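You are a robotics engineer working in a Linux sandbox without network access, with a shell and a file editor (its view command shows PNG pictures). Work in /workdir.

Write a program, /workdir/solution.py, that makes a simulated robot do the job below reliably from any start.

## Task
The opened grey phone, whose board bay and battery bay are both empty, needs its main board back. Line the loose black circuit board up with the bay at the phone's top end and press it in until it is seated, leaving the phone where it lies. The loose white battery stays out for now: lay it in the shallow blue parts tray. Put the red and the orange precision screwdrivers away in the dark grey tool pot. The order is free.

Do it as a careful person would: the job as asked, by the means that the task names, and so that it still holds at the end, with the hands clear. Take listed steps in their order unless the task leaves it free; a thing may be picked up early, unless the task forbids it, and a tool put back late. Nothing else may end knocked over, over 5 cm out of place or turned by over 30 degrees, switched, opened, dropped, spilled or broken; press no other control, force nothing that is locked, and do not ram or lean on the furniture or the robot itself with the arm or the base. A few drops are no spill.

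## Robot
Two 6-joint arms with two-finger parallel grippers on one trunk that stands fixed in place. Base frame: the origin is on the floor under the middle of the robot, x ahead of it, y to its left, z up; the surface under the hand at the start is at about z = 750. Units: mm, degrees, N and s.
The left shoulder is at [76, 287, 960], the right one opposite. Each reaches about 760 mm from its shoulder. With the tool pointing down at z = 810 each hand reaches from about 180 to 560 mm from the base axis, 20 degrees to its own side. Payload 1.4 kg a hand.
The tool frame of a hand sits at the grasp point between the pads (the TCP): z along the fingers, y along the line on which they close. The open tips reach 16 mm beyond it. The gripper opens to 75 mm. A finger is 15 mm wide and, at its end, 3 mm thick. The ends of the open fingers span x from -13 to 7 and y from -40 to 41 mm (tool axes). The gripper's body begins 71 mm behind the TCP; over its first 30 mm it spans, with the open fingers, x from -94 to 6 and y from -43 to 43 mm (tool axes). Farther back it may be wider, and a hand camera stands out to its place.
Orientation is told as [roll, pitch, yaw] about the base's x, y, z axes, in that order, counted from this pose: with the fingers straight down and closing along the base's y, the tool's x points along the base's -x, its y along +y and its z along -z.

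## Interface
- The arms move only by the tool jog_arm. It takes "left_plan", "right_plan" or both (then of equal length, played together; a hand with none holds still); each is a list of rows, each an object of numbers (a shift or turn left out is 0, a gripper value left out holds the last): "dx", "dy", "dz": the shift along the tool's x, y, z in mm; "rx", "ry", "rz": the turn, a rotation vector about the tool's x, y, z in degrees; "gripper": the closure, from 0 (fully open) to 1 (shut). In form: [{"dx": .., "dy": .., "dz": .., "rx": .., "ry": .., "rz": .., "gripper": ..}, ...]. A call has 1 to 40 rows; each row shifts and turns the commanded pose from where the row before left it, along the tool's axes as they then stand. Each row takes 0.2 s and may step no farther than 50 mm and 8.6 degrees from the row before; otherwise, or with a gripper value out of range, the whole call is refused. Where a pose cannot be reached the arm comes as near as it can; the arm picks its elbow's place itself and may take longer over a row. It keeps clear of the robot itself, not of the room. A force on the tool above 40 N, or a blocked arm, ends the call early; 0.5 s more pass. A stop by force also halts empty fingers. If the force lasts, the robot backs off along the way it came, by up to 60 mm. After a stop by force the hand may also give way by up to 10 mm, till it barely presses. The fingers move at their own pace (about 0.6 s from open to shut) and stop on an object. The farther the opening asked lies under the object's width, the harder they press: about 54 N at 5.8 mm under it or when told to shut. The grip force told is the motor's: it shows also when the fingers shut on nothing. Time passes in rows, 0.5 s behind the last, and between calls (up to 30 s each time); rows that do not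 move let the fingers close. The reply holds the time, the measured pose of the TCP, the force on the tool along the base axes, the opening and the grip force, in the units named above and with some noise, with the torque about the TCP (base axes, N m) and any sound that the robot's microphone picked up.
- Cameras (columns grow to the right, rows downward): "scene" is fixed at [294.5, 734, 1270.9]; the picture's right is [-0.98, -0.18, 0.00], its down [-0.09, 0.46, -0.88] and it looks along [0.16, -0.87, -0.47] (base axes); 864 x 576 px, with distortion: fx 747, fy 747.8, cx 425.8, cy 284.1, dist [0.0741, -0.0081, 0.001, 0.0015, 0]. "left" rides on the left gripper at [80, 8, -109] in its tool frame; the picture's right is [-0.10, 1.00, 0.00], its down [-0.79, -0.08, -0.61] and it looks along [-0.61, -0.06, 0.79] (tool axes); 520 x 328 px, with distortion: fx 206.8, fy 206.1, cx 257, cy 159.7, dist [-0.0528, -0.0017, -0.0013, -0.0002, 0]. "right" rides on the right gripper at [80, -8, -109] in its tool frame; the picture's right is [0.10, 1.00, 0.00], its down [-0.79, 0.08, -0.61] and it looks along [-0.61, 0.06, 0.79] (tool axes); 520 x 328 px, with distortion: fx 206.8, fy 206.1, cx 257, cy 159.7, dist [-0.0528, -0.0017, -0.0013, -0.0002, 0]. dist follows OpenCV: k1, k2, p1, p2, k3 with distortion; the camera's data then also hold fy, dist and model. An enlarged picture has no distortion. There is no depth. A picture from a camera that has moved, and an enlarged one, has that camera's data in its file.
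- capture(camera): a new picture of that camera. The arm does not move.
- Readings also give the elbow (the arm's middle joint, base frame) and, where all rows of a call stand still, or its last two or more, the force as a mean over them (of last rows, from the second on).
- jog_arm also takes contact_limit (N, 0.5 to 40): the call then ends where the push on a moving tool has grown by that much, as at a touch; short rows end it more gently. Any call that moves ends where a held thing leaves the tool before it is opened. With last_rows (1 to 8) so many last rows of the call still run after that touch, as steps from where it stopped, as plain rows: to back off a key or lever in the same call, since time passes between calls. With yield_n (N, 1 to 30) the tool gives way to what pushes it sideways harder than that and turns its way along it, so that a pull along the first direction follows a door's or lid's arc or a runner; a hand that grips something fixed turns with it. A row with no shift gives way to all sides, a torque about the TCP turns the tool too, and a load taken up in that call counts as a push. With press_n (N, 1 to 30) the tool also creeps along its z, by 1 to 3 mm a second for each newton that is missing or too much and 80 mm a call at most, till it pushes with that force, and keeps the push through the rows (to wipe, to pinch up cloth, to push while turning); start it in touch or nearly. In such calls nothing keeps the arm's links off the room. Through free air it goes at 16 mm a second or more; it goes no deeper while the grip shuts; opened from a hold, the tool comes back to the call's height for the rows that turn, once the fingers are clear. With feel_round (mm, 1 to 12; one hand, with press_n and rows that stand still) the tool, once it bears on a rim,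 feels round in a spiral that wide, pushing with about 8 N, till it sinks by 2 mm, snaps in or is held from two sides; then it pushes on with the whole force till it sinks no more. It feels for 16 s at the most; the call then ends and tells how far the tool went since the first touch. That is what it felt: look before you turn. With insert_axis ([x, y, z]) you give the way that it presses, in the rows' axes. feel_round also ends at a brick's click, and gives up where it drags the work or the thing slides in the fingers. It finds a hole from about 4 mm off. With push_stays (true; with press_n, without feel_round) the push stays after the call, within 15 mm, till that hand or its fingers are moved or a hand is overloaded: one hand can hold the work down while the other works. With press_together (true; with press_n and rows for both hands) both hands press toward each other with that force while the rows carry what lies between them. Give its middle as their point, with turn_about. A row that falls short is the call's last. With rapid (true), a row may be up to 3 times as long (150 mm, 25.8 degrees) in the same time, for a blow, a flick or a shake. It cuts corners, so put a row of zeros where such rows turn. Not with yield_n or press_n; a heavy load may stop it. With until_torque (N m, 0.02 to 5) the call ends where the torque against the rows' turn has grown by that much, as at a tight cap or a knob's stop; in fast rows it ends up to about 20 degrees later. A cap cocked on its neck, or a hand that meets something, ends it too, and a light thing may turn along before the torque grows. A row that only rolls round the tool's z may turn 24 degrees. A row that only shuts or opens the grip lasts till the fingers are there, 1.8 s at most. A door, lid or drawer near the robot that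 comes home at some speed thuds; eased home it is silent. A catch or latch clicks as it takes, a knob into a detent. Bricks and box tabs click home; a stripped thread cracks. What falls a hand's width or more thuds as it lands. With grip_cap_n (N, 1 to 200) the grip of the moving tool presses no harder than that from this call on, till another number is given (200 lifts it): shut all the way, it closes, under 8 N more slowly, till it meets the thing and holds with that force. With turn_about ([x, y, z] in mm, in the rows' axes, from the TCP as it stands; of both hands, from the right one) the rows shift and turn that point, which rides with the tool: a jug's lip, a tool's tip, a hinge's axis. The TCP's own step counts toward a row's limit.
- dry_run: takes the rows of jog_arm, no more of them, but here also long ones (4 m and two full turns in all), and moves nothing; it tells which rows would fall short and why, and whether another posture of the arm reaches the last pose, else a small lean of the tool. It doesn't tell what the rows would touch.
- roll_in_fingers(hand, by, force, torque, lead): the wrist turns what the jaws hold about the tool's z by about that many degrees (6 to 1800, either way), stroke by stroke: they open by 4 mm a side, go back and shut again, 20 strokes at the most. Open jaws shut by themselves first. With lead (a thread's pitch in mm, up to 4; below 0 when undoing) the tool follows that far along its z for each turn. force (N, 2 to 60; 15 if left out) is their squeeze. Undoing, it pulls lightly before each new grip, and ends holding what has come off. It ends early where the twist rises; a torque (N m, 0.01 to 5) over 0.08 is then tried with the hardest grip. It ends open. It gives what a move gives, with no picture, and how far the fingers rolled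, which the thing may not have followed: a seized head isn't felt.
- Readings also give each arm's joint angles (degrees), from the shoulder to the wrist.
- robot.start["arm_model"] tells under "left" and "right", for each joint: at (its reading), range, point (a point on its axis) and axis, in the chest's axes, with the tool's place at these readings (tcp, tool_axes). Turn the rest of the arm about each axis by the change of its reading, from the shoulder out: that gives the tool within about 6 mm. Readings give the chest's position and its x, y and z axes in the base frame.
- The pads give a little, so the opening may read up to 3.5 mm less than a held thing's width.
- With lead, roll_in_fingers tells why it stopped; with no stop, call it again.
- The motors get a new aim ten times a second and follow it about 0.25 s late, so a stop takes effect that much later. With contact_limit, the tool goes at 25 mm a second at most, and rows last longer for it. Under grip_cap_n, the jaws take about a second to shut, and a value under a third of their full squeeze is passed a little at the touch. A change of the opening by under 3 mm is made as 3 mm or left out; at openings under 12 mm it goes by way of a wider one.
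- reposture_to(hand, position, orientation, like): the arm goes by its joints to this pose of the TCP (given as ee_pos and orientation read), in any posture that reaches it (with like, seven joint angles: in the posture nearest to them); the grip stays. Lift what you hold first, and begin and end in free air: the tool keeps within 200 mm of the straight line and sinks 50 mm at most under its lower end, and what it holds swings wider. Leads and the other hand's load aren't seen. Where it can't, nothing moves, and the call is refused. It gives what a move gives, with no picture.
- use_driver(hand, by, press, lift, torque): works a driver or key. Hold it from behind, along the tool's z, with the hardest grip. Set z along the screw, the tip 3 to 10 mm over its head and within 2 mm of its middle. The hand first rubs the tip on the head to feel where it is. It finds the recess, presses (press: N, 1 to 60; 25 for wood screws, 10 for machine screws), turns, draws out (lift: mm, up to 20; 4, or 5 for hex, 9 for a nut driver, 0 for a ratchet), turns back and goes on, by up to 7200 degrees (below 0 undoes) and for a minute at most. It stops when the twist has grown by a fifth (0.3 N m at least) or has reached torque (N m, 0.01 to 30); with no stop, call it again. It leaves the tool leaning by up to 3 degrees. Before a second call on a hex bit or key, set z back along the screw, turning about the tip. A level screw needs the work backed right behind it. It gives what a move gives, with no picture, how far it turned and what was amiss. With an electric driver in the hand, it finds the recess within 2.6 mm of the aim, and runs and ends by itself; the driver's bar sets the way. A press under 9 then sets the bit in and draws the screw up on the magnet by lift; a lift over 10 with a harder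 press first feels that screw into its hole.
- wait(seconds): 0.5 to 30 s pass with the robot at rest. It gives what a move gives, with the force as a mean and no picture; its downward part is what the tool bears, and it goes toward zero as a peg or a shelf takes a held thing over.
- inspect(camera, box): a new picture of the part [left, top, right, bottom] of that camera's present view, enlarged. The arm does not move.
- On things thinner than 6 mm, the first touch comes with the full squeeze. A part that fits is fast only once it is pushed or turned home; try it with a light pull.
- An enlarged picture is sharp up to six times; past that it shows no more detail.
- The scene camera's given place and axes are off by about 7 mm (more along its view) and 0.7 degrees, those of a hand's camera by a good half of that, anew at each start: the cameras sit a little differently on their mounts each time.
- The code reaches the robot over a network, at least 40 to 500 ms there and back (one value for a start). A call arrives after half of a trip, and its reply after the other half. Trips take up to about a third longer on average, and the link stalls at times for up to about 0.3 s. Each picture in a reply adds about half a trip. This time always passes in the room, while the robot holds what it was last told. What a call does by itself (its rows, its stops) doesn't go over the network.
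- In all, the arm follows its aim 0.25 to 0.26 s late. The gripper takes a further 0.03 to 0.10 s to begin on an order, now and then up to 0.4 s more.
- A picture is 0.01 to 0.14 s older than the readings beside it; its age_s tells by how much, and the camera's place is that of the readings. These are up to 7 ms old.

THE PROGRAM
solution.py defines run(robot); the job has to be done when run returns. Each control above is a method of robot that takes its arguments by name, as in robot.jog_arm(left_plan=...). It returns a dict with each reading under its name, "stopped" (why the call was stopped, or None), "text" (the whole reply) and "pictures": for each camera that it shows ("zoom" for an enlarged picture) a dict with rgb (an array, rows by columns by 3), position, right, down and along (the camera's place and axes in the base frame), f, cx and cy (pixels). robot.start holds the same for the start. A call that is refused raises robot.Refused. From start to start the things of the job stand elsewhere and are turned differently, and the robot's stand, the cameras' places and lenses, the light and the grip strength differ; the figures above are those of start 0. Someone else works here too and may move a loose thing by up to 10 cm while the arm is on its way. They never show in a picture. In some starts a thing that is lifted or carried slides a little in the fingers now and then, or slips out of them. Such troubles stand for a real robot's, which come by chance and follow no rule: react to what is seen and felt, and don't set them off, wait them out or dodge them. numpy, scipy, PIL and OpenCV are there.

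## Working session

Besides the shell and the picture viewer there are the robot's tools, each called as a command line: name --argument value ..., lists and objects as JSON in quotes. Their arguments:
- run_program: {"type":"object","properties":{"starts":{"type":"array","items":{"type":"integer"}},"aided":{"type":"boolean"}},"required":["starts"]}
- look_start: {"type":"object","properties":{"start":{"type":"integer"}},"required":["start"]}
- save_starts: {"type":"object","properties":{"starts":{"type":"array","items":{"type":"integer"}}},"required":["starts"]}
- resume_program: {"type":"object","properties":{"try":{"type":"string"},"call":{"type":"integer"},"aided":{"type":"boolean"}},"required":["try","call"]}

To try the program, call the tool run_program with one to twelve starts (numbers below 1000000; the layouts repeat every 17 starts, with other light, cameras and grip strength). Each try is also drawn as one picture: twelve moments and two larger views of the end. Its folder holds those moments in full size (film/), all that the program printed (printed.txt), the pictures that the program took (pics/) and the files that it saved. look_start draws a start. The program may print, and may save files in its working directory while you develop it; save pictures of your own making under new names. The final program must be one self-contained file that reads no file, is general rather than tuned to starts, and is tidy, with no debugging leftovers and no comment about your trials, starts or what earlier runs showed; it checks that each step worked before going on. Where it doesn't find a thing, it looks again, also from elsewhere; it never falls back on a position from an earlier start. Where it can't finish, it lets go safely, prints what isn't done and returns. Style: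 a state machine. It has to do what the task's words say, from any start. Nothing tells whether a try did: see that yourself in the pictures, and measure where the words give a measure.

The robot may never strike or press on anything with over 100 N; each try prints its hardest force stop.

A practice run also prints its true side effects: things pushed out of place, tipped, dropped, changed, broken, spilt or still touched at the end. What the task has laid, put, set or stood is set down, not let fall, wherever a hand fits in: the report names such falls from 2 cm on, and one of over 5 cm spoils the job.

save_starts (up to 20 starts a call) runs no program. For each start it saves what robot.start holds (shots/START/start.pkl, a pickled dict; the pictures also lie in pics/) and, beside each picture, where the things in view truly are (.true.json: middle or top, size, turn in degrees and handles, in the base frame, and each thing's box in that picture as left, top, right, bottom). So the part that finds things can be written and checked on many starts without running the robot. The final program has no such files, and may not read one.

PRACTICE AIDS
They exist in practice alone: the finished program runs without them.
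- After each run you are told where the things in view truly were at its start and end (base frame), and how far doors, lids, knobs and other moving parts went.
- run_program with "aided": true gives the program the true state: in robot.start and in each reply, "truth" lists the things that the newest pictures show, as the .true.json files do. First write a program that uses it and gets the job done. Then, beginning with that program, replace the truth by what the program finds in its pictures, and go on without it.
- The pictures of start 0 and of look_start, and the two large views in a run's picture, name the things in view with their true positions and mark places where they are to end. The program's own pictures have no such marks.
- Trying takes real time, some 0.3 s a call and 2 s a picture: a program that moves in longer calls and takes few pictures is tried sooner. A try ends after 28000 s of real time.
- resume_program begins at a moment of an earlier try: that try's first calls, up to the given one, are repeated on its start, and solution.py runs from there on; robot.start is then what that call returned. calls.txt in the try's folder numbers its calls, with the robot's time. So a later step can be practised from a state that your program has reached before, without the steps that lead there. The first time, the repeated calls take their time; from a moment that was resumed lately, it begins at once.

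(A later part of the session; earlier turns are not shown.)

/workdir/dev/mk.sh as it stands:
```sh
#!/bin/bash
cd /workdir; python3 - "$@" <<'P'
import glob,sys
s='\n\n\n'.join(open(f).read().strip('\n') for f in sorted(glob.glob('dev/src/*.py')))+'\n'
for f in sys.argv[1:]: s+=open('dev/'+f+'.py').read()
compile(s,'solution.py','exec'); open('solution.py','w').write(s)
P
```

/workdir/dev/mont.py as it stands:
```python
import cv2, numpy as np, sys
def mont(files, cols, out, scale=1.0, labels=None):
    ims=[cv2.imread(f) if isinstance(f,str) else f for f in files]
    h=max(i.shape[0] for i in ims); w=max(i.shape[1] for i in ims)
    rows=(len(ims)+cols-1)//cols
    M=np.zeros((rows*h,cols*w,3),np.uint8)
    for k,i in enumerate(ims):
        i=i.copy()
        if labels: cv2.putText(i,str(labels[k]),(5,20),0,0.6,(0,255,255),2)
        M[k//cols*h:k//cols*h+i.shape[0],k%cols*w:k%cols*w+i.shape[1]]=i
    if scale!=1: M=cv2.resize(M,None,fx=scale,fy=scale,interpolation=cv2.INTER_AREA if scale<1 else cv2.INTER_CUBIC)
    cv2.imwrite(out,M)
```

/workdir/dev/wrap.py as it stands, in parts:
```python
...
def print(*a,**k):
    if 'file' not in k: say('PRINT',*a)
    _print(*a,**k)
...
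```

```bash
cd /workdir && python3 dev/s.py 044 | cut -c1-260; grep -h "sight . battery" runs/044*/dev.txt | cut -c1-150 | head -50; echo; sed -n '/LINE_UP/,/red screwdriver/p' runs/044_start209/dev.txt | cut -c1-200 | head -60
```

```text
044_start209 | B@23: a t lu 
   37 PRINT line_up: stopped in row 8 (left hand): the held thing left the tool; the commanded pose is now the measured on
    RECOVER a t 
   59 PRINT take: stopped in row 1 (left hand): the held thing left the tool; the commanded pose is now the measured one
    RECOVER a t 
   78 PRINT take: stopped in row 2 (left hand): the held thing left the tool; the commanded pose is now the measured one
    RECOVER | R@86: VISIT_POT a t (h-) ln a t pot cp 
   148 PRINT the red screwdriver stands in the pot
    | O@148: a t ln a t pot cp 
   209 PRINT the orange screwdriver stands in the pot
    | T@209: a a t tray n n n ct 
   245 PRINT the battery lies flat in the tray
    | B@245: a t lu cb p snap22 cb 
   288 PRINT the main board has snapped into its bay
    FINISH 
   289 PRINT all is done
   
044_start309 | B@33: a t lu cb p snap19 cb 
   92 PRINT the main board has snapped into its bay
    | R@92: VISIT_POT a t (h-) ln a t pot cp 
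   155 PRINT the red screwdriver stands in the pot
    | O@155: a t pot cp 
   190 PRINT the orange screwdriver stands in the pot
    | T@190: a t 
   207 PRINT take: the battery is not in the fingers
    RECOVER a t tray ct 
   247 PRINT the battery lies flat in the tray
    FINISH 
   248 PRINT all is done
   
044_start310 | B@58: a t lu cb p snap23 cb 
   122 PRINT the main board has snapped into its bay
    | R@122: n n n n n n n n VISIT_POT a t ln a t pot cp 
   208 PRINT the red screwdriver stands in the pot
    | O@208: a t (h-) ln a a t pot cp 
   271 PRINT the orange screwdriver stands in the pot
    | T@271: a FETCH a FETCH a t tray ct 
   352 PRINT the battery lies flat in the tray
    FINISH 
   353 PRINT all is done
   
044_start314 | B@23: a t lu cb p snap22 cb 
   79 PRINT the main board has snapped into its bay
    | R@79: VISIT_POT a t ln a t pot cp 
   139 PRINT the red screwdriver stands in the pot
    | O@139: a a t ln a t pot cp 
   202 PRINT the orange screwdriver stands in the pot
    | T@202: a t tray ct 
   230 PRINT the battery lies flat in the tray
    FINISH 
   231 PRINT all is done
   
  8   sight l battery OK m 0.82 sup 0.85 sh 1.00 X2 [409.5 -113.1 750.0 | 0.0 0.0 -4.2]err [-20.5 -14.1] true [430, -99, 752] y0 t0
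 19   sight r battery OK m 0.83 sup 0.80 sh 1.00 X1 [428.4 -93.4 750.0 | 0.0 0.0 0.8]err [-1.6  5.6] true [430, -99, 752] y0 t0
214   sight r battery OK m 0.39 sup 0.70 sh 0.36 X0 [404.0 -16.4 750.0 | 0.0 0.0 1.7]err [-2.  -0.4] true [406, -16, 752] y1 t0
218   sight r battery OK m 0.86 sup 0.65 sh 1.00 X1 [403.9 -16.2 750.0 | 0.0 0.0 1.4]err [-2.1 -0.2] true [406, -16, 752] y1 t0
220   sight r battery OK m 0.84 sup 0.66 sh 1.00 X1 [404.6 -17.4 750.0 | 0.0 0.0 1.2]err [-1.4 -1.4] true [406, -16, 752] y1 t0
244   sight r battery OK m 0.79 sup 0.65 sh 1.00 [325.2 -246.6 750.8 | 1.6 -1.4 -52.0]err [-3.  -0.7] true [328, -246, 756] y-52 t0
  8   sight l battery OK m 0.77 sup 0.93 sh 1.00 X3 [431.1 -54.7 750.0 | 0.0 0.0 0.6]err [ 1.1 -5.7] true [430, -49, 752] y0 t0
196   sight r battery OK m 0.82 sup 0.83 sh 1.00 [425.9 -48.9 753.6 | -0.4 -6.8 -4.6]err [-8.5  1.2] true [434, -50, 752] y-3 t0
198   sight r battery OK m 0.79 sup 0.83 sh 1.00 [425.6 -47.6 750.9 | -1.1 -7.5 -4.7]err [-8.9  2.4] true [434, -50, 752] y-3 t0
217   sight r battery OK m 0.81 sup 0.98 sh 0.89 X3 [438.0 -51.6 750.0 | 0.0 0.0 -2.3]err [ 1.  -1.6] true [437, -50, 752] y0 t0
222   sight r battery OK m 0.82 sup 0.67 sh 1.00 X0 [432.0 -48.2 750.0 | 0.0 0.0 -1.8]err [-5.   1.8] true [437, -50, 752] y0 t0
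224   sight r battery OK m 0.79 sup 0.62 sh 1.00 X0 [431.0 -47.7 750.0 | 0.0 0.0 -1.8]err [-6.   2.3] true [437, -50, 752] y0 t0
246   sight r battery OK m 0.79 sup 0.69 sh 1.00 [395.5 -147.2 749.7 | 2.7 -3.7 -92.1]err [-3.8 -1.1] true [399, -146, 756] y-90 t0
  8   sight l battery NO m 0.28 None [679.2  -3.1 754. ]
  9   sight l battery NO m 0.25 None [231.7  99.4 754. ]
 10   sight l battery NO m 0.28 None [336.7 -40.6 754. ]
 28   sight r battery OK m 0.67 sup 0.79 sh 1.00 X4 [652.3 -120.6 750.0 | 0.0 0.0 -3.2]err [ 22.3 -21.6] true [630, -99, 752] y0 t0
275   sight r battery OK m 0.63 sup 0.80 sh 0.83 X2 [645.2 -103.5 750.0 | 0.0 0.0 -1.1]err [16.2 -4.5] true [629, -99, 752] y1 t0
300   sight r battery OK m 0.66 sup 0.82 sh 1.00 X3 [590.0 -80.8 750.0 | 0.0 0.0 -1.6]err [15.  -5.8] true [575, -75, 752] y0 t0
303   sight r battery OK m 0.81 sup 0.99 sh 1.00 X1 [590.3 -82.1 750.0 | 0.0 0.0 -1.3]err [15.3 -7.1] true [575, -75, 752] y0 t0
325   sight r battery OK m 0.86 sup 0.99 sh 1.00 X0 [527.0 -108.1 750.0 | 0.0 0.0 -1.6]err [14.  -5.1] true [513, -103, 752] y0 t0
330   sight r battery OK m 0.85 sup 0.88 sh 1.00 X2 [524.6 -108.8 750.0 | 0.0 0.0 -1.2]err [11.6 -5.8] true [513, -103, 752] y0 t0
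332   sight r battery OK m 0.85 sup 0.84 sh 1.00 X1 [524.1 -108.6 750.0 | 0.0 0.0 -1.3]err [11.1 -5.6] true [513, -103, 752] y0 t0
351   sight r battery OK m 0.84 sup 0.62 sh 1.00 [545.8 -239.8 751.8 | 0.5 -1.4 -48.4]err [10.7 -7.8] true [535, -232, 756] y-47 t0
  8   sight l battery OK m 0.82 sup 0.78 sh 1.00 X2 [510.9 -177.0 750.0 | 0.0 0.0 5.6]err [30.9 22. ] true [480, -199, 752] y0 t0
 19   sight r battery OK m 0.78 sup 0.97 sh 1.00 X0 [484.8 -205.7 750.0 | 0.0 0.0 -1.3]err [ 4.8 -6.7] true [480, -199, 752] y0 t0
207   sight r battery OK m 0.82 sup 0.97 sh 1.00 X2 [480.9 -204.8 750.0 | 0.0 0.0 -2.1]err [ 0.9 -5.8] true [480, -199, 752] y0 t0
209   sight r battery OK m 0.80 sup 0.87 sh 1.00 X0 [480.5 -203.1 750.0 | 0.0 0.0 -1.9]err [ 0.5 -4.1] true [480, -199, 752] y0 t0
229   sight r battery OK m 0.80 sup 0.98 sh 1.00 [297.0 -300.8 750.5 | -1.8 -2.5 -152.5]err [ 1.  -2.7] true [296, -298, 756] y-150 t0

 36 LINE_UP main board
 37    !! ['stopped in row 8 (left hand): the held thing left the tool; the commanded pose is now the measured one'] [1.9, -3.6, 0.0]
 37 PRINT line_up: stopped in row 8 (left hand): the held thing left the tool; the commanded pose is now the measured one
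 37 RECOVER main board
 39   release [295.5 0.3 798.4 | -0.6 0.6 -89.3] 0.0
 45   scenepot True m 0.52 sup 0.67 sh 1.00 err [  7.3 -33.2] true [480, 243, 790] y-172 t0
 47   sight l phone OK m 0.51 sup 0.85 sh 0.80 X0 [281.6 17.5 750.0 | 0.0 0.0 -3.4]err [-0.7  0.5] true [232, 20, 753] y-90 t0
 48   sight l main board OK m 0.69 sup 0.78 sh 1.00 [326.0 22.2 755.3 | -0.2 8.9 -2.5]err [-0.8 -4.8] true [327, 27, 756] y-89 t9
 48 LOCATE main board
 48 APPROACH main board
 48   plan ('left', Grasp(cost=2.7, along=12.45, yaw=0, lean=0, roll=0, width=18, opening=28, across=17.55, up=2.0), 'None')
 50   scenepot False m 0.23 sup 0.78 sh 1.00 
 52   sight l main board OK m 0.80 sup 0.93 sh 1.00 [320.2 28.0 754.2 | -1.2 9.5 -2.6]err [-6.5  1.1] true [327, 27, 756] y-89 t9
 52 TAKE main board
 54   sight l main board OK m 0.75 sup 0.91 sh 0.99 [320.3 27.7 754.4 | -1.5 9.0 -2.7]err [-6.5  0.8] true [327, 27, 756] y-89 t9
 58   touch [ 1.2  2.2 -0.6] [-3.4, 1.1, 4.7]
 59    !! ['stopped in row 1 (left hand): the held thing left the tool; the commanded pose is now the measured one'] [-0.2, 0.4, 0.5]
 59 PRINT take: stopped in row 1 (left hand): the held thing left the tool; the commanded pose is now the measured one
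 59 RECOVER main board
 64   scenepot True m 0.52 sup 0.67 sh 1.00 err [  7.3 -33.2] true [480, 243, 790] y-172 t0
 66   sight l phone OK m 0.61 sup 0.86 sh 0.93 X0 [278.5 19.0 750.0 | 0.0 0.0 -3.7]err [-3.8  2.3] true [232, 20, 753] y-90 t0
 67   sight l main board OK m 0.72 sup 0.85 sh 1.00 [323.1 24.8 755.3 | -0.6 8.9 -2.2]err [-3.7 -3.2] true [327, 28, 756] y-88 t9
 67 LOCATE main board
 67 APPROACH main board
 67   plan ('left', Grasp(cost=2.7, along=12.45, yaw=0, lean=0, roll=0, width=18, opening=28, across=17.55, up=2.0), 'None')
 69   scenepot False m 0.27 sup 0.39 sh 1.00 
 71   sight l main board OK m 0.79 sup 0.91 sh 1.00 [319.9 29.1 754.4 | -1.5 9.5 -1.8]err [-6.9  1.2] true [327, 28, 756] y-88 t9
 71 TAKE main board
 73   sight l main board OK m 0.75 sup 0.91 sh 0.99 [319.4 29.0 754.1 | -1.4 9.2 -1.8]err [-7.4  1. ] true [327, 28, 756] y-88 t9
 77   touch [ 0.3 -0.3 -0.4] [1.2, -0.7, 5.2]
 78    !! ['stopped in row 2 (left hand): the held thing left the tool; the commanded pose is now the measured one'] [0.0, 0.2, -0.1]
 78 PRINT take: stopped in row 2 (left hand): the held thing left the tool; the commanded pose is now the measured one
 78 RECOVER main board
 83   scenepot True m 0.52 sup 0.68 sh 1.00 err [  7.3 -33.2] true [480, 243, 790] y-172 t0
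 85   sight l phone OK m 0.62 sup 0.84 sh 0.93 X0 [278.3 19.1 750.0 | 0.0 0.0 -3.7]err [-4.   2.3] true [232, 20, 753] y-90 t0
 86   sight l main board OK m 0.70 sup 0.80 sh 0.99 X1 [332.5 25.6 750.0 | 0.0 0.0 0.9]err [-4.5 -3.4] true [337, 29, 752] y-85 t0
 86 LOCATE red screwdriver
259 LINE_UP main board
261   scenepot True m 0.35 sup 0.62 sh 1.00 err [  8.9 -26.8] true [480, 243, 790] y-172 t0
262   sight l phone OK m 0.40 sup 0.94 sh 0.73 X0 [275.2 15.9 750.0 | 0.0 0.0 -0.4]err [-7.2 -3.7] true [232, 20, 753] y-90 t0
264   bay [0.1 0.8 24.5 | -0.3 -0.4 -0.0] sup 0.84 sh 0.90 ph sup 0.99 sh 0.55 X0 (array([ 0.,  1., 23.]), 0.0, 0, [773.0, 778.0])
268   bay [0.3 -0.0 9.1 | 0.3 -0.1 0.2] sup 0.83 sh 0.90 ph sup 0.98 sh 0.50 X0 (array([0., 0., 7.]), 0.0, 0, [758.0, 763.0])
268   release [275.0 16.0 775.3 | 0.3 -0.2 0.2] 64.0
272 CHECK_BAY main board
273   bay [-0.3 0.2 5.2 | -0.4 -1.7 0.1] sup 0.76 sh 1.00 ph sup 0.85 sh 0.46 X0 (array([0., 0., 3.]), 0.0, 0, [754.0, 759.0])
273 PRESS main board
278   touch [ 1.1 -0.6  0.1] [-3.1, 2.7, 5.6]
284    !! ['heard: snap'] [0.8, -0.8, 22.4]
287 CHECK_BAY main board
288   bay [0.0 -0.0 4.1 | -0.9 -2.8 -0.1] sup 0.88 sh 1.00 ph sup 0.87 sh 0.47 X0 (array([0., 0., 2.]), 0.0, 0, [753.0, 757.0])
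288 PRINT the main board has snapped into its bay
288 FINISH main board
289 PRINT all is done
```

```bash
cd /workdir && dev/mk.sh && cp solution.py dev/final_v4.py && grep -c "DEV ONLY" solution.py; awk 'length>120' solution.py | wc -l; df -h . | tail -1
```

```text
0
0
/dev/vda        252G  3.9G   78G   5% /
```

run_program --starts '[400,401,402,403,404,405,406,407,408,409,410,411]'

```text
start 400: the program ran to its end; ended at 404 s after 229 calls; force stops 0; side effects: none; picture: runs/045_start400/film.png
truly, at the start (base frame, mm): red precision screwdriver middle [299.0, 156.0, 754.0], turned -90.0 degrees; grey tool pot middle [502.0, 164.0, 790.0], turned 50.0 degrees; orange precision screwdriver middle [414.0, -121.0, 755.0], turned -8.0 degrees; white phone battery middle [430.0, -199.0, 752.0], turned 0.0 degrees; blue parts tray top [386.0, -320.0, 752.0], turned -26.0 degrees; opened grey phone middle [232.0, -80.0, 753.0], turned -90.0 degrees; loudspeaker module middle [168.0, -100.0, 754.0], turned -90.0 degrees; black main board middle [419.0, 60.0, 752.0], turned -90.0 degrees; blue parts tray middle [386.0, -320.0, 758.0], turned -23.0 degrees; blue bottle cap middle [538.0, 329.0, 1061.0], turned -50.0 degrees; large water bottle middle [538.0, 329.0, 907.0], turned -50.0 degrees; used tissue wad middle [596.0, -151.0, 753.0]; short side strap middle [522.0, -409.0, 757.0]; green main board middle [616.0, -250.0, 755.0], turned 112.0 degrees; black head mount plate middle [524.0, -445.0, 758.0], turned -86.0 degrees
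truly, at the end (base frame, mm): red precision screwdriver middle [503.0, 168.0, 796.0], turned 135.0 degrees; grey tool pot middle [503.0, 165.0, 790.0], turned 50.0 degrees; orange precision screwdriver middle [497.0, 166.0, 798.0], turned -122.0 degrees; white phone battery middle [387.0, -323.0, 756.0], turned -112.0 degrees; blue parts tray top [386.0, -320.0, 752.0], turned -26.0 degrees; opened grey phone middle [232.0, -81.0, 753.0], turned -90.0 degrees; blue parts tray middle [386.0, -320.0, 758.0], turned -23.0 degrees; blue bottle cap middle [538.0, 329.0, 1061.0], turned -50.0 degrees; large water bottle middle [538.0, 329.0, 907.0], turned -50.0 degrees; black head mount plate middle [524.0, -445.0, 758.0], turned -86.0 degrees; short side strap middle [522.0, -409.0, 757.0]; warmer switch middle [487.0, 764.0, 783.0], slid to -0.0 (shut 0.0, open 16.0); black head strap middle [568.0, -447.0, 759.0]
truly, parts that move: warmer switch slides from 0 (shut) to 16 (open) mm: -0 at the start, -0 to -0 on the way, -0 at the end; clear swing hood turns from 0 (shut) to 72 (open) degrees: -0 at the start, -0 to -0 on the way, -0 at the end; watch bracelet end turns from 0 (shut) to 100 (open) degrees: -0 at the start, -0 to -0 on the way, -0 at the end; grey phone power key slides from 0 (shut) to 1 (open) mm: -0 at the start, -0 to -0 on the way, -0 at the end
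the main board has snapped into its bay
the red screwdriver stands in the pot
the orange screwdriver stands in the pot
the battery lies flat in the tray
all is done

start 401: the program ran to its end; ended at 485 s after 280 calls; force stops 0; side effects: none; picture: runs/045_start401/film.png
truly, at the start (base frame, mm): red precision screwdriver middle [449.0, 206.0, 754.0], turned -90.0 degrees; grey tool pot middle [733.0, 230.0, 790.0], turned -115.0 degrees; orange precision screwdriver middle [564.0, -71.0, 755.0], turned -8.0 degrees; white phone battery middle [580.0, -149.0, 752.0], turned 0.0 degrees; blue parts tray top [392.0, -188.0, 752.0], turned -85.0 degrees; opened grey phone middle [382.0, -30.0, 753.0], turned -90.0 degrees; loudspeaker module middle [318.0, -50.0, 754.0], turned -90.0 degrees; blue parts tray middle [392.0, -188.0, 758.0], turned -82.0 degrees; blue bottle cap middle [688.0, 379.0, 1061.0], turned -50.0 degrees
truly, at the end (base frame, mm): red precision screwdriver middle [735.0, 232.0, 796.0], turned -43.0 degrees; grey tool pot middle [734.0, 230.0, 790.0], turned -115.0 degrees; orange precision screwdriver middle [736.0, 240.0, 798.0], turned -18.0 degrees; white phone battery middle [389.0, -182.0, 756.0], turned 8.0 degrees; blue parts tray top [392.0, -188.0, 752.0], turned -85.0 degrees; opened grey phone middle [382.0, -30.0, 753.0], turned -90.0 degrees
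truly, parts that move: clear swing hood turns from 0 (shut) to 72 (open) degrees: -0 at the start, -0 to -0 on the way, -0 at the end; watch bracelet end turns from 0 (shut) to 100 (open) degrees: -0 at the start, -0 to -0 on the way, -0 at the end; grey phone power key slides from 0 (shut) to 1 (open) mm: -0 at the start, -0 to -0 on the way, -0 at the end
the main board has snapped into its bay
the red screwdriver stands in the pot
the orange screwdriver stands in the pot
the battery lies flat in the tray
all is done

start 402: the program ran to its end; ended at 344 s after 252 calls; force stops 0; side effects: none; picture: runs/045_start402/film.png
truly, at the start (base frame, mm): red precision screwdriver middle [399.0, 306.0, 754.0], turned -90.0 degrees; grey tool pot middle [735.0, 345.0, 790.0], turned -101.0 degrees; orange precision screwdriver middle [514.0, 30.0, 755.0], turned -8.0 degrees; white phone battery middle [530.0, -49.0, 752.0], turned 0.0 degrees; blue parts tray top [377.0, -94.0, 752.0], turned 88.0 degrees; opened grey phone middle [332.0, 70.0, 753.0], turned -90.0 degrees; blue parts tray middle [377.0, -94.0, 758.0], turned 92.0 degrees; black head mount plate middle [624.0, -294.0, 758.0], turned -86.0 degrees; short side strap middle [622.0, -259.0, 757.0]; black head strap middle [668.0, -296.0, 759.0]; light blue taped cable middle [636.0, -453.0, 713.0]; black main board middle [519.0, 210.0, 752.0], turned -90.0 degrees; loudspeaker module middle [268.0, 50.0, 754.0], turned -90.0 degrees; blue bottle cap middle [638.0, 479.0, 1061.0], turned -50.0 degrees; purple back cover middle [765.0, -214.0, 758.0], turned 89.0 degrees; green main board middle [716.0, -100.0, 755.0], turned 112.0 degrees
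truly, at the end (base frame, mm): red precision screwdriver middle [736.0, 348.0, 796.0], turned -73.0 degrees; grey tool pot middle [736.0, 346.0, 790.0], turned -101.0 degrees; orange precision screwdriver middle [735.0, 358.0, 798.0], turned 67.0 degrees; white phone battery middle [376.0, -93.0, 756.0], turned -178.0 degrees; blue parts tray top [377.0, -94.0, 752.0], turned 88.0 degrees; opened grey phone middle [332.0, 70.0, 753.0], turned -90.0 degrees; blue bottle cap middle [638.0, 479.0, 1061.0], turned -50.0 degrees
truly, parts that move: clear swing hood turns from 0 (shut) to 72 (open) degrees: -0 at the start, -0 to -0 on the way, -0 at the end; watch bracelet end turns from 0 (shut) to 100 (open) degrees: -0 at the start, -0 to -0 on the way, -0 at the end
the main board has snapped into its bay
the red screwdriver stands in the pot
the orange screwdriver stands in the pot
take: stopped in row 6 (right hand): the held thing left the tool; the commanded pose is now the measured one
the battery lies flat in the tray
all is done

start 403: the program ran to its end; ended at 329 s after 232 calls; force stops 0; side effects: none; picture: runs/045_start403/film.png
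truly, at the start (base frame, mm): red precision screwdriver middle [349.0, 156.0, 754.0], turned -90.0 degrees; grey tool pot middle [585.0, 201.0, 790.0], turned 32.0 degrees; orange precision screwdriver middle [464.0, -121.0, 755.0], turned -8.0 degrees; white phone battery middle [480.0, -199.0, 752.0], turned 0.0 degrees; blue parts tray top [310.0, -340.0, 752.0], turned -74.0 degrees; opened grey phone middle [282.0, -80.0, 753.0], turned -90.0 degrees; loudspeaker module middle [218.0, -100.0, 754.0], turned -90.0 degrees; blue parts tray middle [310.0, -340.0, 758.0], turned -71.0 degrees; black main board middle [469.0, 60.0, 752.0], turned -90.0 degrees; blue bottle cap middle [588.0, 329.0, 1061.0], turned -50.0 degrees; used tissue wad middle [646.0, -151.0, 753.0]
truly, at the end (base frame, mm): red precision screwdriver middle [587.0, 205.0, 796.0], turned -127.0 degrees; grey tool pot middle [586.0, 201.0, 790.0], turned 32.0 degrees; orange precision screwdriver middle [587.0, 217.0, 800.0], turned 48.0 degrees; white phone battery middle [306.0, -344.0, 756.0], turned -161.0 degrees; blue parts tray top [310.0, -340.0, 752.0], turned -74.0 degrees; opened grey phone middle [281.0, -84.0, 753.0], turned -90.0 degrees; blue parts tray middle [310.0, -340.0, 758.0], turned -71.0 degrees; black head mount plate middle [574.0, -445.0, 758.0], turned -86.0 degrees; short side strap middle [572.0, -409.0, 757.0]; blue bottle cap middle [588.0, 329.0, 1061.0], turned -50.0 degrees
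truly, parts that move: clear swing hood turns from 0 (shut) to 72 (open) degrees: -0 at the start, -0 to -0 on the way, -0 at the end; warmer switch slides from 0 (shut) to 16 (open) mm: -0 at the start, -0 to -0 on the way, -0 at the end; watch bracelet end turns from 0 (shut) to 100 (open) degrees: -0 at the start, -0 to -0 on the way, -0 at the end
the main board has snapped into its bay
the red screwdriver stands in the pot
the orange screwdriver stands in the pot
the battery lies flat in the tray
all is done

start 404: the program ran to its end; ended at 550 s after 357 calls; force stops 0; side effects: none; picture: runs/045_start404/film.png
truly, at the start (base frame, mm): red precision screwdriver middle [399.0, 206.0, 754.0], turned -90.0 degrees; grey tool pot middle [596.0, 254.0, 790.0], turned -74.0 degrees; orange precision screwdriver middle [514.0, -71.0, 755.0], turned -8.0 degrees; white phone battery middle [530.0, -149.0, 752.0], turned 0.0 degrees; blue parts tray top [407.0, -206.0, 752.0], turned -44.0 degrees; opened grey phone middle [332.0, -30.0, 753.0], turned -90.0 degrees; loudspeaker module middle [268.0, -50.0, 754.0], turned -90.0 degrees; blue parts tray middle [407.0, -206.0, 758.0], turned -40.0 degrees; blue bottle cap middle [638.0, 379.0, 1061.0], turned -50.0 degrees; large water bottle middle [638.0, 379.0, 907.0], turned -50.0 degrees; black main board middle [519.0, 110.0, 752.0], turned -90.0 degrees
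truly, at the end (base frame, mm): grey tool pot middle [597.0, 255.0, 790.0], turned -74.0 degrees; orange precision screwdriver middle [594.0, 255.0, 798.0], turned 75.0 degrees; white phone battery middle [530.0, -149.0, 752.0], turned 0.0 degrees; blue parts tray top [407.0, -206.0, 752.0], turned -44.0 degrees; opened grey phone middle [333.0, -30.0, 753.0], turned -89.0 degrees; blue parts tray middle [407.0, -206.0, 758.0], turned -40.0 degrees
truly, parts that move: clear swing hood turns from 0 (shut) to 72 (open) degrees: -0 at the start, -0 to -0 on the way, -0 at the end; watch bracelet end turns from 0 (shut) to 100 (open) degrees: -0 at the start, -0 to -0 on the way, -0 at the end; black phone power key slides from 0 (shut) to 1 (open) mm: -0 at the start, -0 to -0 on the way, -0 at the end
line_up: stopped in row 6 (left hand): the held thing left the tool; the commanded pose is now the measured one
the main board has snapped into its bay
the red screwdriver stands in the pot
the orange screwdriver stands in the pot
approach: the battery is not where it was
approach: the battery is not where it was
approach: the battery is not where it was
approach: the battery is not where it was
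approach: the battery is not where it was
approach: the battery is not where it was
approach: the battery is not where it was
the battery is not in the tray

start 405: the program ran to its end; ended at 257 s after 182 calls; force stops 0; side effects: none; picture: runs/045_start405/film.png
truly, at the start (base frame, mm): red precision screwdriver middle [349.0, 206.0, 754.0], turned -90.0 degrees; grey tool pot middle [567.0, 181.0, 790.0], turned -178.0 degrees; orange precision screwdriver middle [464.0, -71.0, 755.0], turned -8.0 degrees; white phone battery middle [480.0, -149.0, 752.0], turned 0.0 degrees; blue parts tray top [332.0, -296.0, 752.0], turned -85.0 degrees; opened grey phone middle [282.0, -30.0, 753.0], turned -90.0 degrees; loudspeaker module middle [218.0, -50.0, 754.0], turned -90.0 degrees; blue parts tray middle [332.0, -296.0, 758.0], turned -81.0 degrees; black main board middle [469.0, 110.0, 752.0], turned -90.0 degrees; blue bottle cap middle [588.0, 379.0, 1061.0], turned -50.0 degrees
truly, at the end (base frame, mm): red precision screwdriver middle [570.0, 186.0, 796.0], turned -61.0 degrees; grey tool pot middle [567.0, 181.0, 790.0], turned -178.0 degrees; orange precision screwdriver middle [560.0, 190.0, 796.0], turned 39.0 degrees; white phone battery middle [331.0, -299.0, 756.0], turned -171.0 degrees; blue parts tray top [332.0, -296.0, 752.0], turned -85.0 degrees; opened grey phone middle [282.0, -30.0, 753.0], turned -90.0 degrees; blue parts tray middle [332.0, -296.0, 758.0], turned -81.0 degrees; blue bottle cap middle [588.0, 379.0, 1061.0], turned -50.0 degrees; large water bottle middle [588.0, 379.0, 907.0], turned -50.0 degrees
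truly, parts that move: clear swing hood turns from 0 (shut) to 72 (open) degrees: -0 at the start, -0 to -0 on the way, -0 at the end; watch bracelet end turns from 0 (shut) to 100 (open) degrees: -0 at the start, -0 to -0 on the way, -0 at the end
the main board has snapped into its bay
the red screwdriver stands in the pot
the orange screwdriver stands in the pot
the battery lies flat in the tray
all is done

start 406: the program ran to its end; ended at 316 s after 217 calls; force stops 0; side effects: none; picture: runs/045_start406/film.png
truly, at the start (base frame, mm): red precision screwdriver middle [299.0, 206.0, 754.0], turned -90.0 degrees; grey tool pot middle [518.0, 208.0, 790.0], turned 102.0 degrees; orange precision screwdriver middle [414.0, -70.0, 755.0], turned -8.0 degrees; white phone battery middle [430.0, -149.0, 752.0], turned 0.0 degrees; blue parts tray top [301.0, -267.0, 752.0], turned -77.0 degrees; opened grey phone middle [232.0, -30.0, 753.0], turned -90.0 degrees; loudspeaker module middle [168.0, -50.0, 754.0], turned -90.0 degrees; black main board middle [419.0, 110.0, 752.0], turned -90.0 degrees; blue parts tray middle [301.0, -267.0, 758.0], turned -74.0 degrees; blue bottle cap middle [538.0, 379.0, 1061.0], turned -50.0 degrees; large water bottle middle [538.0, 379.0, 907.0], turned -50.0 degrees; used tissue wad middle [596.0, -101.0, 753.0]; steel wristwatch middle [732.0, 163.0, 899.0], turned -62.0 degrees; short side strap middle [522.0, -359.0, 757.0]
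truly, at the end (base frame, mm): grey tool pot middle [519.0, 209.0, 790.0], turned 102.0 degrees; orange precision screwdriver middle [512.0, 212.0, 798.0], turned 18.0 degrees; white phone battery middle [300.0, -270.0, 756.0], turned -163.0 degrees; blue parts tray top [301.0, -267.0, 752.0], turned -77.0 degrees; opened grey phone middle [232.0, -30.0, 753.0], turned -90.0 degrees; blue parts tray middle [301.0, -267.0, 758.0], turned -74.0 degrees; blue bottle cap middle [538.0, 379.0, 1061.0], turned -50.0 degrees; large water bottle middle [538.0, 379.0, 907.0], turned -50.0 degrees; black head mount plate middle [524.0, -394.0, 758.0], turned -86.0 degrees; short side strap middle [522.0, -359.0, 757.0]; light blue taped cable middle [536.0, -553.0, 713.0]; black head strap middle [568.0, -396.0, 759.0]
truly, parts that move: clear swing hood turns from 0 (shut) to 72 (open) degrees: -0 at the start, -0 to -0 on the way, -0 at the end; watch bracelet end turns from 0 (shut) to 100 (open) degrees: -0 at the start, -0 to -0 on the way, -0 at the end; black phone power key slides from 0 (shut) to 1 (open) mm: -0 at the start, -0 to -0 on the way, -0 at the end
the main board has snapped into its bay
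the red screwdriver stands in the pot
the orange screwdriver stands in the pot
the battery lies flat in the tray
all is done

start 407: the program ran to its end; ended at 344 s after 264 calls; force stops 0; side effects: none; picture: runs/045_start407/film.png
truly, at the start (base frame, mm): red precision screwdriver middle [349.0, 256.0, 754.0], turned -90.0 degrees; grey tool pot middle [530.0, 299.0, 790.0], turned -48.0 degrees; orange precision screwdriver middle [464.0, -20.0, 755.0], turned -8.0 degrees; white phone battery middle [480.0, -99.0, 752.0], turned 0.0 degrees; blue parts tray top [313.0, -138.0, 752.0], turned 41.0 degrees; opened grey phone middle [282.0, 20.0, 753.0], turned -90.0 degrees; blue parts tray middle [313.0, -138.0, 758.0], turned 44.0 degrees; loudspeaker module middle [218.0, 0.0, 754.0], turned -90.0 degrees; black main board middle [469.0, 160.0, 752.0], turned -90.0 degrees; blue bottle cap middle [588.0, 429.0, 1061.0], turned -50.0 degrees; large water bottle middle [588.0, 429.0, 907.0], turned -50.0 degrees
truly, at the end (base frame, mm): grey tool pot middle [534.0, 300.0, 790.0], turned -48.0 degrees; white phone battery middle [312.0, -133.0, 756.0], turned -45.0 degrees; blue parts tray top [311.0, -136.0, 752.0], turned 41.0 degrees; opened grey phone middle [282.0, 20.0, 753.0], turned -90.0 degrees; blue bottle cap middle [588.0, 429.0, 1061.0], turned -50.0 degrees; large water bottle middle [588.0, 429.0, 907.0], turned -50.0 degrees
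truly, parts that move: clear swing hood turns from 0 (shut) to 72 (open) degrees: -0 at the start, -0 to -0 on the way, -0 at the end
the main board has snapped into its bay
the red screwdriver stands in the pot
the orange screwdriver stands in the pot
take: stopped in row 6 (right hand): the held thing left the tool; the commanded pose is now the measured one
the battery lies flat in the tray
all is done

start 408: the program ran to its end; ended at 351 s after 207 calls; force stops 0; side effects: none; picture: runs/045_start408/film.png
truly, at the start (base frame, mm): red precision screwdriver middle [349.0, 206.0, 754.0], turned -90.0 degrees; grey tool pot middle [549.0, 218.0, 790.0], turned 36.0 degrees; orange precision screwdriver middle [464.0, -71.0, 755.0], turned -8.0 degrees; white phone battery middle [480.0, -149.0, 752.0], turned 0.0 degrees; blue parts tray top [320.0, -285.0, 752.0], turned -15.0 degrees; opened grey phone middle [282.0, -30.0, 753.0], turned -90.0 degrees; blue parts tray middle [320.0, -285.0, 758.0], turned -11.0 degrees; loudspeaker module middle [218.0, -50.0, 754.0], turned -90.0 degrees; black main board middle [469.0, 110.0, 752.0], turned -90.0 degrees; short side strap middle [572.0, -359.0, 757.0]; blue bottle cap middle [588.0, 379.0, 1061.0], turned -50.0 degrees; used tissue wad middle [646.0, -101.0, 753.0]; black head mount plate middle [574.0, -395.0, 758.0], turned -86.0 degrees
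truly, at the end (base frame, mm): red precision screwdriver middle [548.0, 226.0, 796.0], turned 170.0 degrees; grey tool pot middle [549.0, 218.0, 790.0], turned 36.0 degrees; orange precision screwdriver middle [541.0, 221.0, 796.0], turned -61.0 degrees; white phone battery middle [322.0, -288.0, 756.0], turned -101.0 degrees; blue parts tray top [319.0, -288.0, 752.0], turned -15.0 degrees; blue parts tray middle [319.0, -288.0, 758.0], turned -11.0 degrees; blue bottle cap middle [588.0, 379.0, 1061.0], turned -50.0 degrees; large water bottle middle [588.0, 379.0, 907.0], turned -50.0 degrees; black head mount plate middle [574.0, -395.0, 758.0], turned -86.0 degrees
truly, parts that move: black phone power key slides from 0 (shut) to 1 (open) mm: -0 at the start, -0 to -0 on the way, -0 at the end; clear swing hood turns from 0 (shut) to 72 (open) degrees: -0 at the start, -0 to -0 on the way, -0 at the end; watch bracelet end turns from 0 (shut) to 100 (open) degrees: -0 at the start, -0 to -0 on the way, -0 at the end
the main board has snapped into its bay
the red screwdriver stands in the pot
the orange screwdriver stands in the pot
the battery lies flat in the tray
all is done

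start 409: the program ran to its end; ended at 315 s after 244 calls; force stops 0; side effects: none; picture: runs/045_start409/film.png
truly, at the start (base frame, mm): red precision screwdriver middle [349.0, 256.0, 754.0], turned -90.0 degrees; grey tool pot middle [625.0, 311.0, 790.0], turned -116.0 degrees; orange precision screwdriver middle [464.0, -21.0, 755.0], turned -8.0 degrees; white phone battery middle [480.0, -99.0, 752.0], turned 0.0 degrees; blue parts tray top [396.0, -222.0, 752.0], turned 72.0 degrees; opened grey phone middle [282.0, 20.0, 753.0], turned -90.0 degrees; loudspeaker module middle [218.0, 0.0, 754.0], turned -90.0 degrees; black main board middle [469.0, 160.0, 752.0], turned -90.0 degrees; blue parts tray middle [396.0, -222.0, 758.0], turned 76.0 degrees; blue bottle cap middle [588.0, 429.0, 1061.0], turned -50.0 degrees; large water bottle middle [588.0, 429.0, 907.0], turned -50.0 degrees
truly, at the end (base frame, mm): red precision screwdriver middle [629.0, 313.0, 796.0], turned -100.0 degrees; grey tool pot middle [626.0, 312.0, 790.0], turned -116.0 degrees; orange precision screwdriver middle [625.0, 323.0, 798.0], turned 100.0 degrees; white phone battery middle [397.0, -222.0, 756.0], turned -14.0 degrees; blue parts tray top [397.0, -223.0, 752.0], turned 73.0 degrees; opened grey phone middle [282.0, 20.0, 753.0], turned -90.0 degrees; blue bottle cap middle [588.0, 429.0, 1061.0], turned -50.0 degrees; large water bottle middle [588.0, 429.0, 907.0], turned -50.0 degrees; blue parts tray middle [397.0, -223.0, 758.0], turned 76.0 degrees
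truly, parts that move: clear swing hood turns from 0 (shut) to 72 (open) degrees: -0 at the start, -0 to -0 on the way, -0 at the end; watch bracelet end turns from 0 (shut) to 100 (open) degrees: -0 at the start, -0 to -0 on the way, -0 at the end
the main board has snapped into its bay
the red screwdriver stands in the pot
the orange screwdriver stands in the pot
the battery lies flat in the tray
all is done

start 410: the program ran to its end; ended at 645 s after 449 calls; force stops 0; side effects: none; picture: runs/045_start410/film.png
truly, at the start (base frame, mm): red precision screwdriver middle [399.0, 256.0, 754.0], turned -90.0 degrees; grey tool pot middle [604.0, 237.0, 790.0], turned 45.0 degrees; orange precision screwdriver middle [514.0, -21.0, 755.0], turned -8.0 degrees; white phone battery middle [530.0, -99.0, 752.0], turned 0.0 degrees; blue parts tray top [423.0, -151.0, 752.0], turned 99.0 degrees; opened grey phone middle [332.0, 20.0, 753.0], turned -90.0 degrees; loudspeaker module middle [268.0, 0.0, 754.0], turned -90.0 degrees; blue parts tray middle [423.0, -151.0, 758.0], turned 103.0 degrees; black main board middle [519.0, 160.0, 752.0], turned -90.0 degrees; blue bottle cap middle [638.0, 429.0, 1061.0], turned -50.0 degrees
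truly, at the end (base frame, mm): red precision screwdriver middle [610.0, 241.0, 796.0], turned -172.0 degrees; grey tool pot middle [608.0, 237.0, 790.0], turned 44.0 degrees; orange precision screwdriver middle [608.0, 229.0, 796.0], turned 105.0 degrees; white phone battery middle [561.0, -101.0, 752.0], turned -4.0 degrees; blue parts tray top [423.0, -151.0, 752.0], turned 99.0 degrees; opened grey phone middle [332.0, 20.0, 753.0], turned -90.0 degrees; blue bottle cap middle [638.0, 429.0, 1061.0], turned -50.0 degrees; large water bottle middle [638.0, 429.0, 907.0], turned -50.0 degrees
truly, parts that move: clear swing hood turns from 0 (shut) to 72 (open) degrees: -0 at the start, -0 to -0 on the way, -0 at the end; watch bracelet end turns from 0 (shut) to 100 (open) degrees: -0 at the start, -0 to -0 on the way, -0 at the end; grey phone power key slides from 0 (shut) to 1 (open) mm: -0 at the start, -0 to -0 on the way, -0 at the end; black phone power key slides from 0 (shut) to 1 (open) mm: -0 at the start, -0 to -0 on the way, -0 at the end; blue phone power key slides from 0 (shut) to 1 (open) mm: -0 at the start, -0 to -0 on the way, -0 at the end
the main board has snapped into its bay
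the red screwdriver stands in the pot
lay_nearer: a pose is out of reach
the orange screwdriver stands in the pot
take: the battery is not where it was
fetch: the battery is not where it was
take: the battery is not in the fingers
recover: the battery is not where it was
take: the battery is not where it was
fetch: the battery is not where it was
fetch: the battery is not where it was
fetch: the battery is not where it was
the battery is not in the tray

start 411: the program ran to its end; ended at 1865 s after 1856 calls; force stops 0; side effects: blue tray was pushed out of place; picture: runs/045_start411/film.png
truly, at the start (base frame, mm): red precision screwdriver middle [299.0, 306.0, 754.0], turned -90.0 degrees; grey tool pot middle [485.0, 334.0, 790.0], turned 55.0 degrees; orange precision screwdriver middle [414.0, 30.0, 755.0], turned -8.0 degrees; white phone battery middle [430.0, -49.0, 752.0], turned 0.0 degrees; blue parts tray top [399.0, -137.0, 752.0], turned -4.0 degrees; opened grey phone middle [232.0, 70.0, 753.0], turned -90.0 degrees; black head mount plate middle [524.0, -294.0, 758.0], turned -86.0 degrees; short side strap middle [522.0, -259.0, 757.0]; blue parts tray middle [399.0, -137.0, 758.0], turned 0.0 degrees; black head strap middle [568.0, -296.0, 759.0]; light blue taped cable middle [536.0, -453.0, 713.0]; black main board middle [419.0, 210.0, 752.0], turned -90.0 degrees; purple back cover middle [665.0, -214.0, 758.0], turned 89.0 degrees; dark blue phone middle [664.0, -205.0, 754.0], turned 90.0 degrees; loudspeaker module middle [168.0, 50.0, 754.0], turned -90.0 degrees; green main board middle [616.0, -100.0, 755.0], turned 112.0 degrees
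truly, at the end (base frame, mm): red precision screwdriver middle [489.0, 331.0, 796.0], turned -59.0 degrees; grey tool pot middle [485.0, 334.0, 790.0], turned 55.0 degrees; orange precision screwdriver middle [486.0, 341.0, 796.0], turned 85.0 degrees; white phone battery middle [432.0, -127.0, 752.0], turned -8.0 degrees; opened grey phone middle [231.0, 70.0, 753.0], turned -90.0 degrees; blue bottle cap middle [538.0, 479.0, 1061.0], turned -50.0 degrees; large water bottle middle [538.0, 479.0, 907.0], turned -50.0 degrees; blue parts tray middle [404.0, -231.0, 758.0], turned -8.0 degrees; light blue taped cable middle [536.0, -453.0, 713.0]
truly, parts that move: watch bracelet end turns from 0 (shut) to 100 (open) degrees: -0 at the start, -0 to -0 on the way, -0 at the end; clear swing hood turns from 0 (shut) to 72 (open) degrees: -0 at the start, -0 to -0 on the way, -0 at the end; black phone power key slides from 0 (shut) to 1 (open) mm: -0 at the start, -0 to -0 on the way, -0 at the end; grey phone power key slides from 0 (shut) to 1 (open) mm: -0 at the start, -0 to -0 on the way, -0 at the end
the main board has snapped into its bay
the red screwdriver stands in the pot
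the orange screwdriver stands in the pot
approach: too many rounds of approaching
approach: too many rounds of approaching
approach: too many rounds of approaching
approach: too many rounds of approaching
approach: too many rounds of approaching
approach: too many rounds of approaching
approach: too many rounds of approaching
the battery is not in the tray
```

```bash
cd /workdir/dev && cat > pv.py <<'E'
import sys,glob,cv2; sys.path.insert(0,'/workdir/dev')
from mont import mont
# usage: pv.py run first last cols scale : hand-camera pictures of an unlogged run
import json,os
fs=[f for f in sorted(glob.glob(f'/workdir/runs/{sys.argv[1]}*/pics/*.png'),key=lambda f:int(os.path.basename(f).split('_')[0])) if int(sys.argv[2])<=int(os.path.basename(f).split('_')[0])<=int(sys.argv[3])]
fs=[f for f in fs if cv2.imread(f).shape[1]<600]
mont([cv2.imread(f) for f in fs],int(sys.argv[4]),sys.argv[6] if len(sys.argv)>6 else '/workdir/view/a.png',float(sys.argv[5]),[os.path.basename(f)[:-4] for f in fs])
print(len(fs))
E
python3 pv.py 045_start404 325 357 4 0.6 /workdir/view/a.png; ls ../runs/045_start410/pics/*.png | wc -l;  ls ../runs/045_start411/pics/*.png | wc -l; cat ../runs/045_start404/pics/$(ls ../runs/045_start404/pics | grep json | tail -1)
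```

```text
11
205
273
{"position": [553.0, -59.8, 917.7], "right": [0.9969, 0.049, 0.0616], "down": [0.0085, -0.8449, 0.5349], "along": [0.0782, -0.5327, -0.8427], "f": 612.1, "cx": 570.4, "cy": 259.6, "age_s": 0.043}
```

View /workdir/view/a.png

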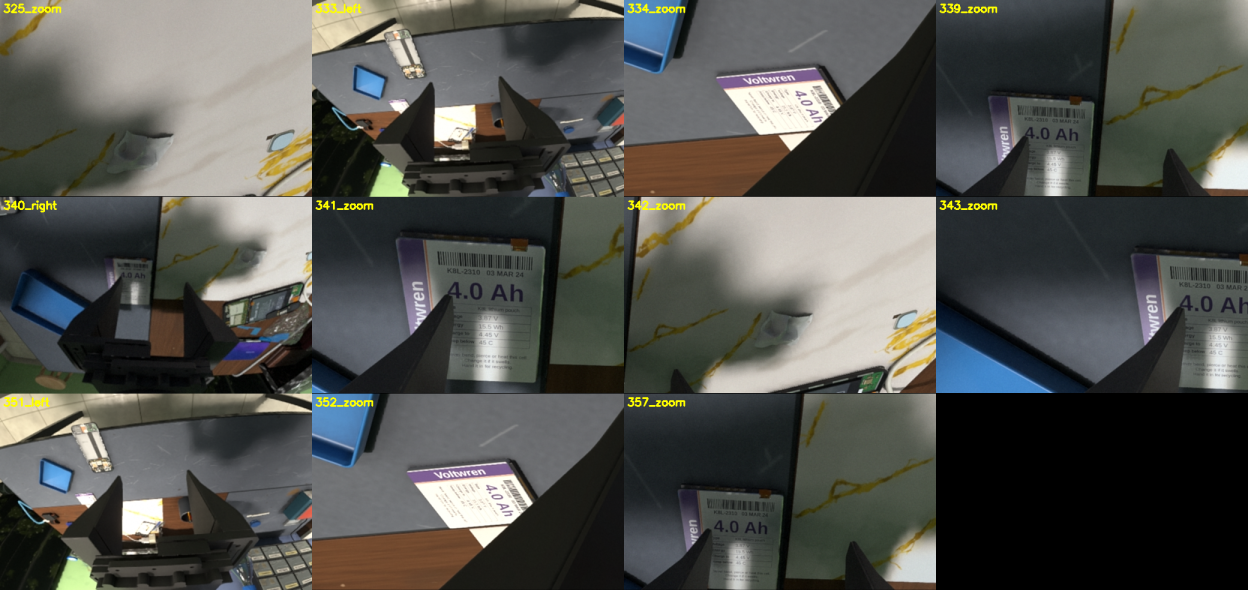

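```bash
cd /workdir; ls; ls dev; wc -l dev/src/*; cat dev/mk.sh
```

```text
dev
pics
runs
shots
solution.py
start0
view
b1.py
ba.pkl
ba.py
base0.py
base1.py
blk.py
c.py
d1.py
d10.py
d11.py
d12.py
d2.py
d3.py
d4.py
d5.py
d6.py
d7.py
d8.py
d9.py
dry.py
e1.py
e10.py
e2.py
e3.py
e4.py
e5.py
e6.py
e7.py
e8.py
e9.py
ed.py
f1.py
f2.py
final_v1.py
final_v2.py
final_v3.py
final_v4.py
geo1.pkl
geo1.py
geo2.py
geo3.pkl
geo3.py
geo4.py
inj.py
inj2.py
j.py
j1.py
k1.py
k2.py
k3.py
k4.py
k5.py
k6.py
kin0.py
lag.py
lib.py
lint.py
mk.sh
mk_batt.py
mont.py
mv.py
p1.py
p2.py
probe_state.py
pv.py
q1.py
q2.py
q3.py
q4.py
q5.py
q6.py
q7.py
q8.py
q9.py
replay.py
s.py
s1.py
s2.py
s3.py
s4.py
s5.py
sh.py
src
src_old
t1.py
t2.py
t3.py
t_batt.py
t_purple.py
tr.py
truepose.py
v1.py
v2.pkl
v2.py
v3.py
v4.py
v5.py
v6.py
v7.py
v8.py
wrap.py
x.py
zm.py
   92 dev/src/10_head.py
  269 dev/src/20_parts.py
  294 dev/src/30_vision.py
  418 dev/src/40_arm.py
  268 dev/src/50_plan.py
  633 dev/src/60_job.py
 1974 total
#!/bin/bash
cd /workdir; python3 - "$@" <<'P'
import glob,sys
s='\n\n\n'.join(open(f).read().strip('\n') for f in sorted(glob.glob('dev/src/*.py')))+'\n'
for f in sys.argv[1:]: s+=open('dev/'+f+'.py').read()
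compile(s,'solution.py','exec'); open('solution.py','w').write(s)
P
```

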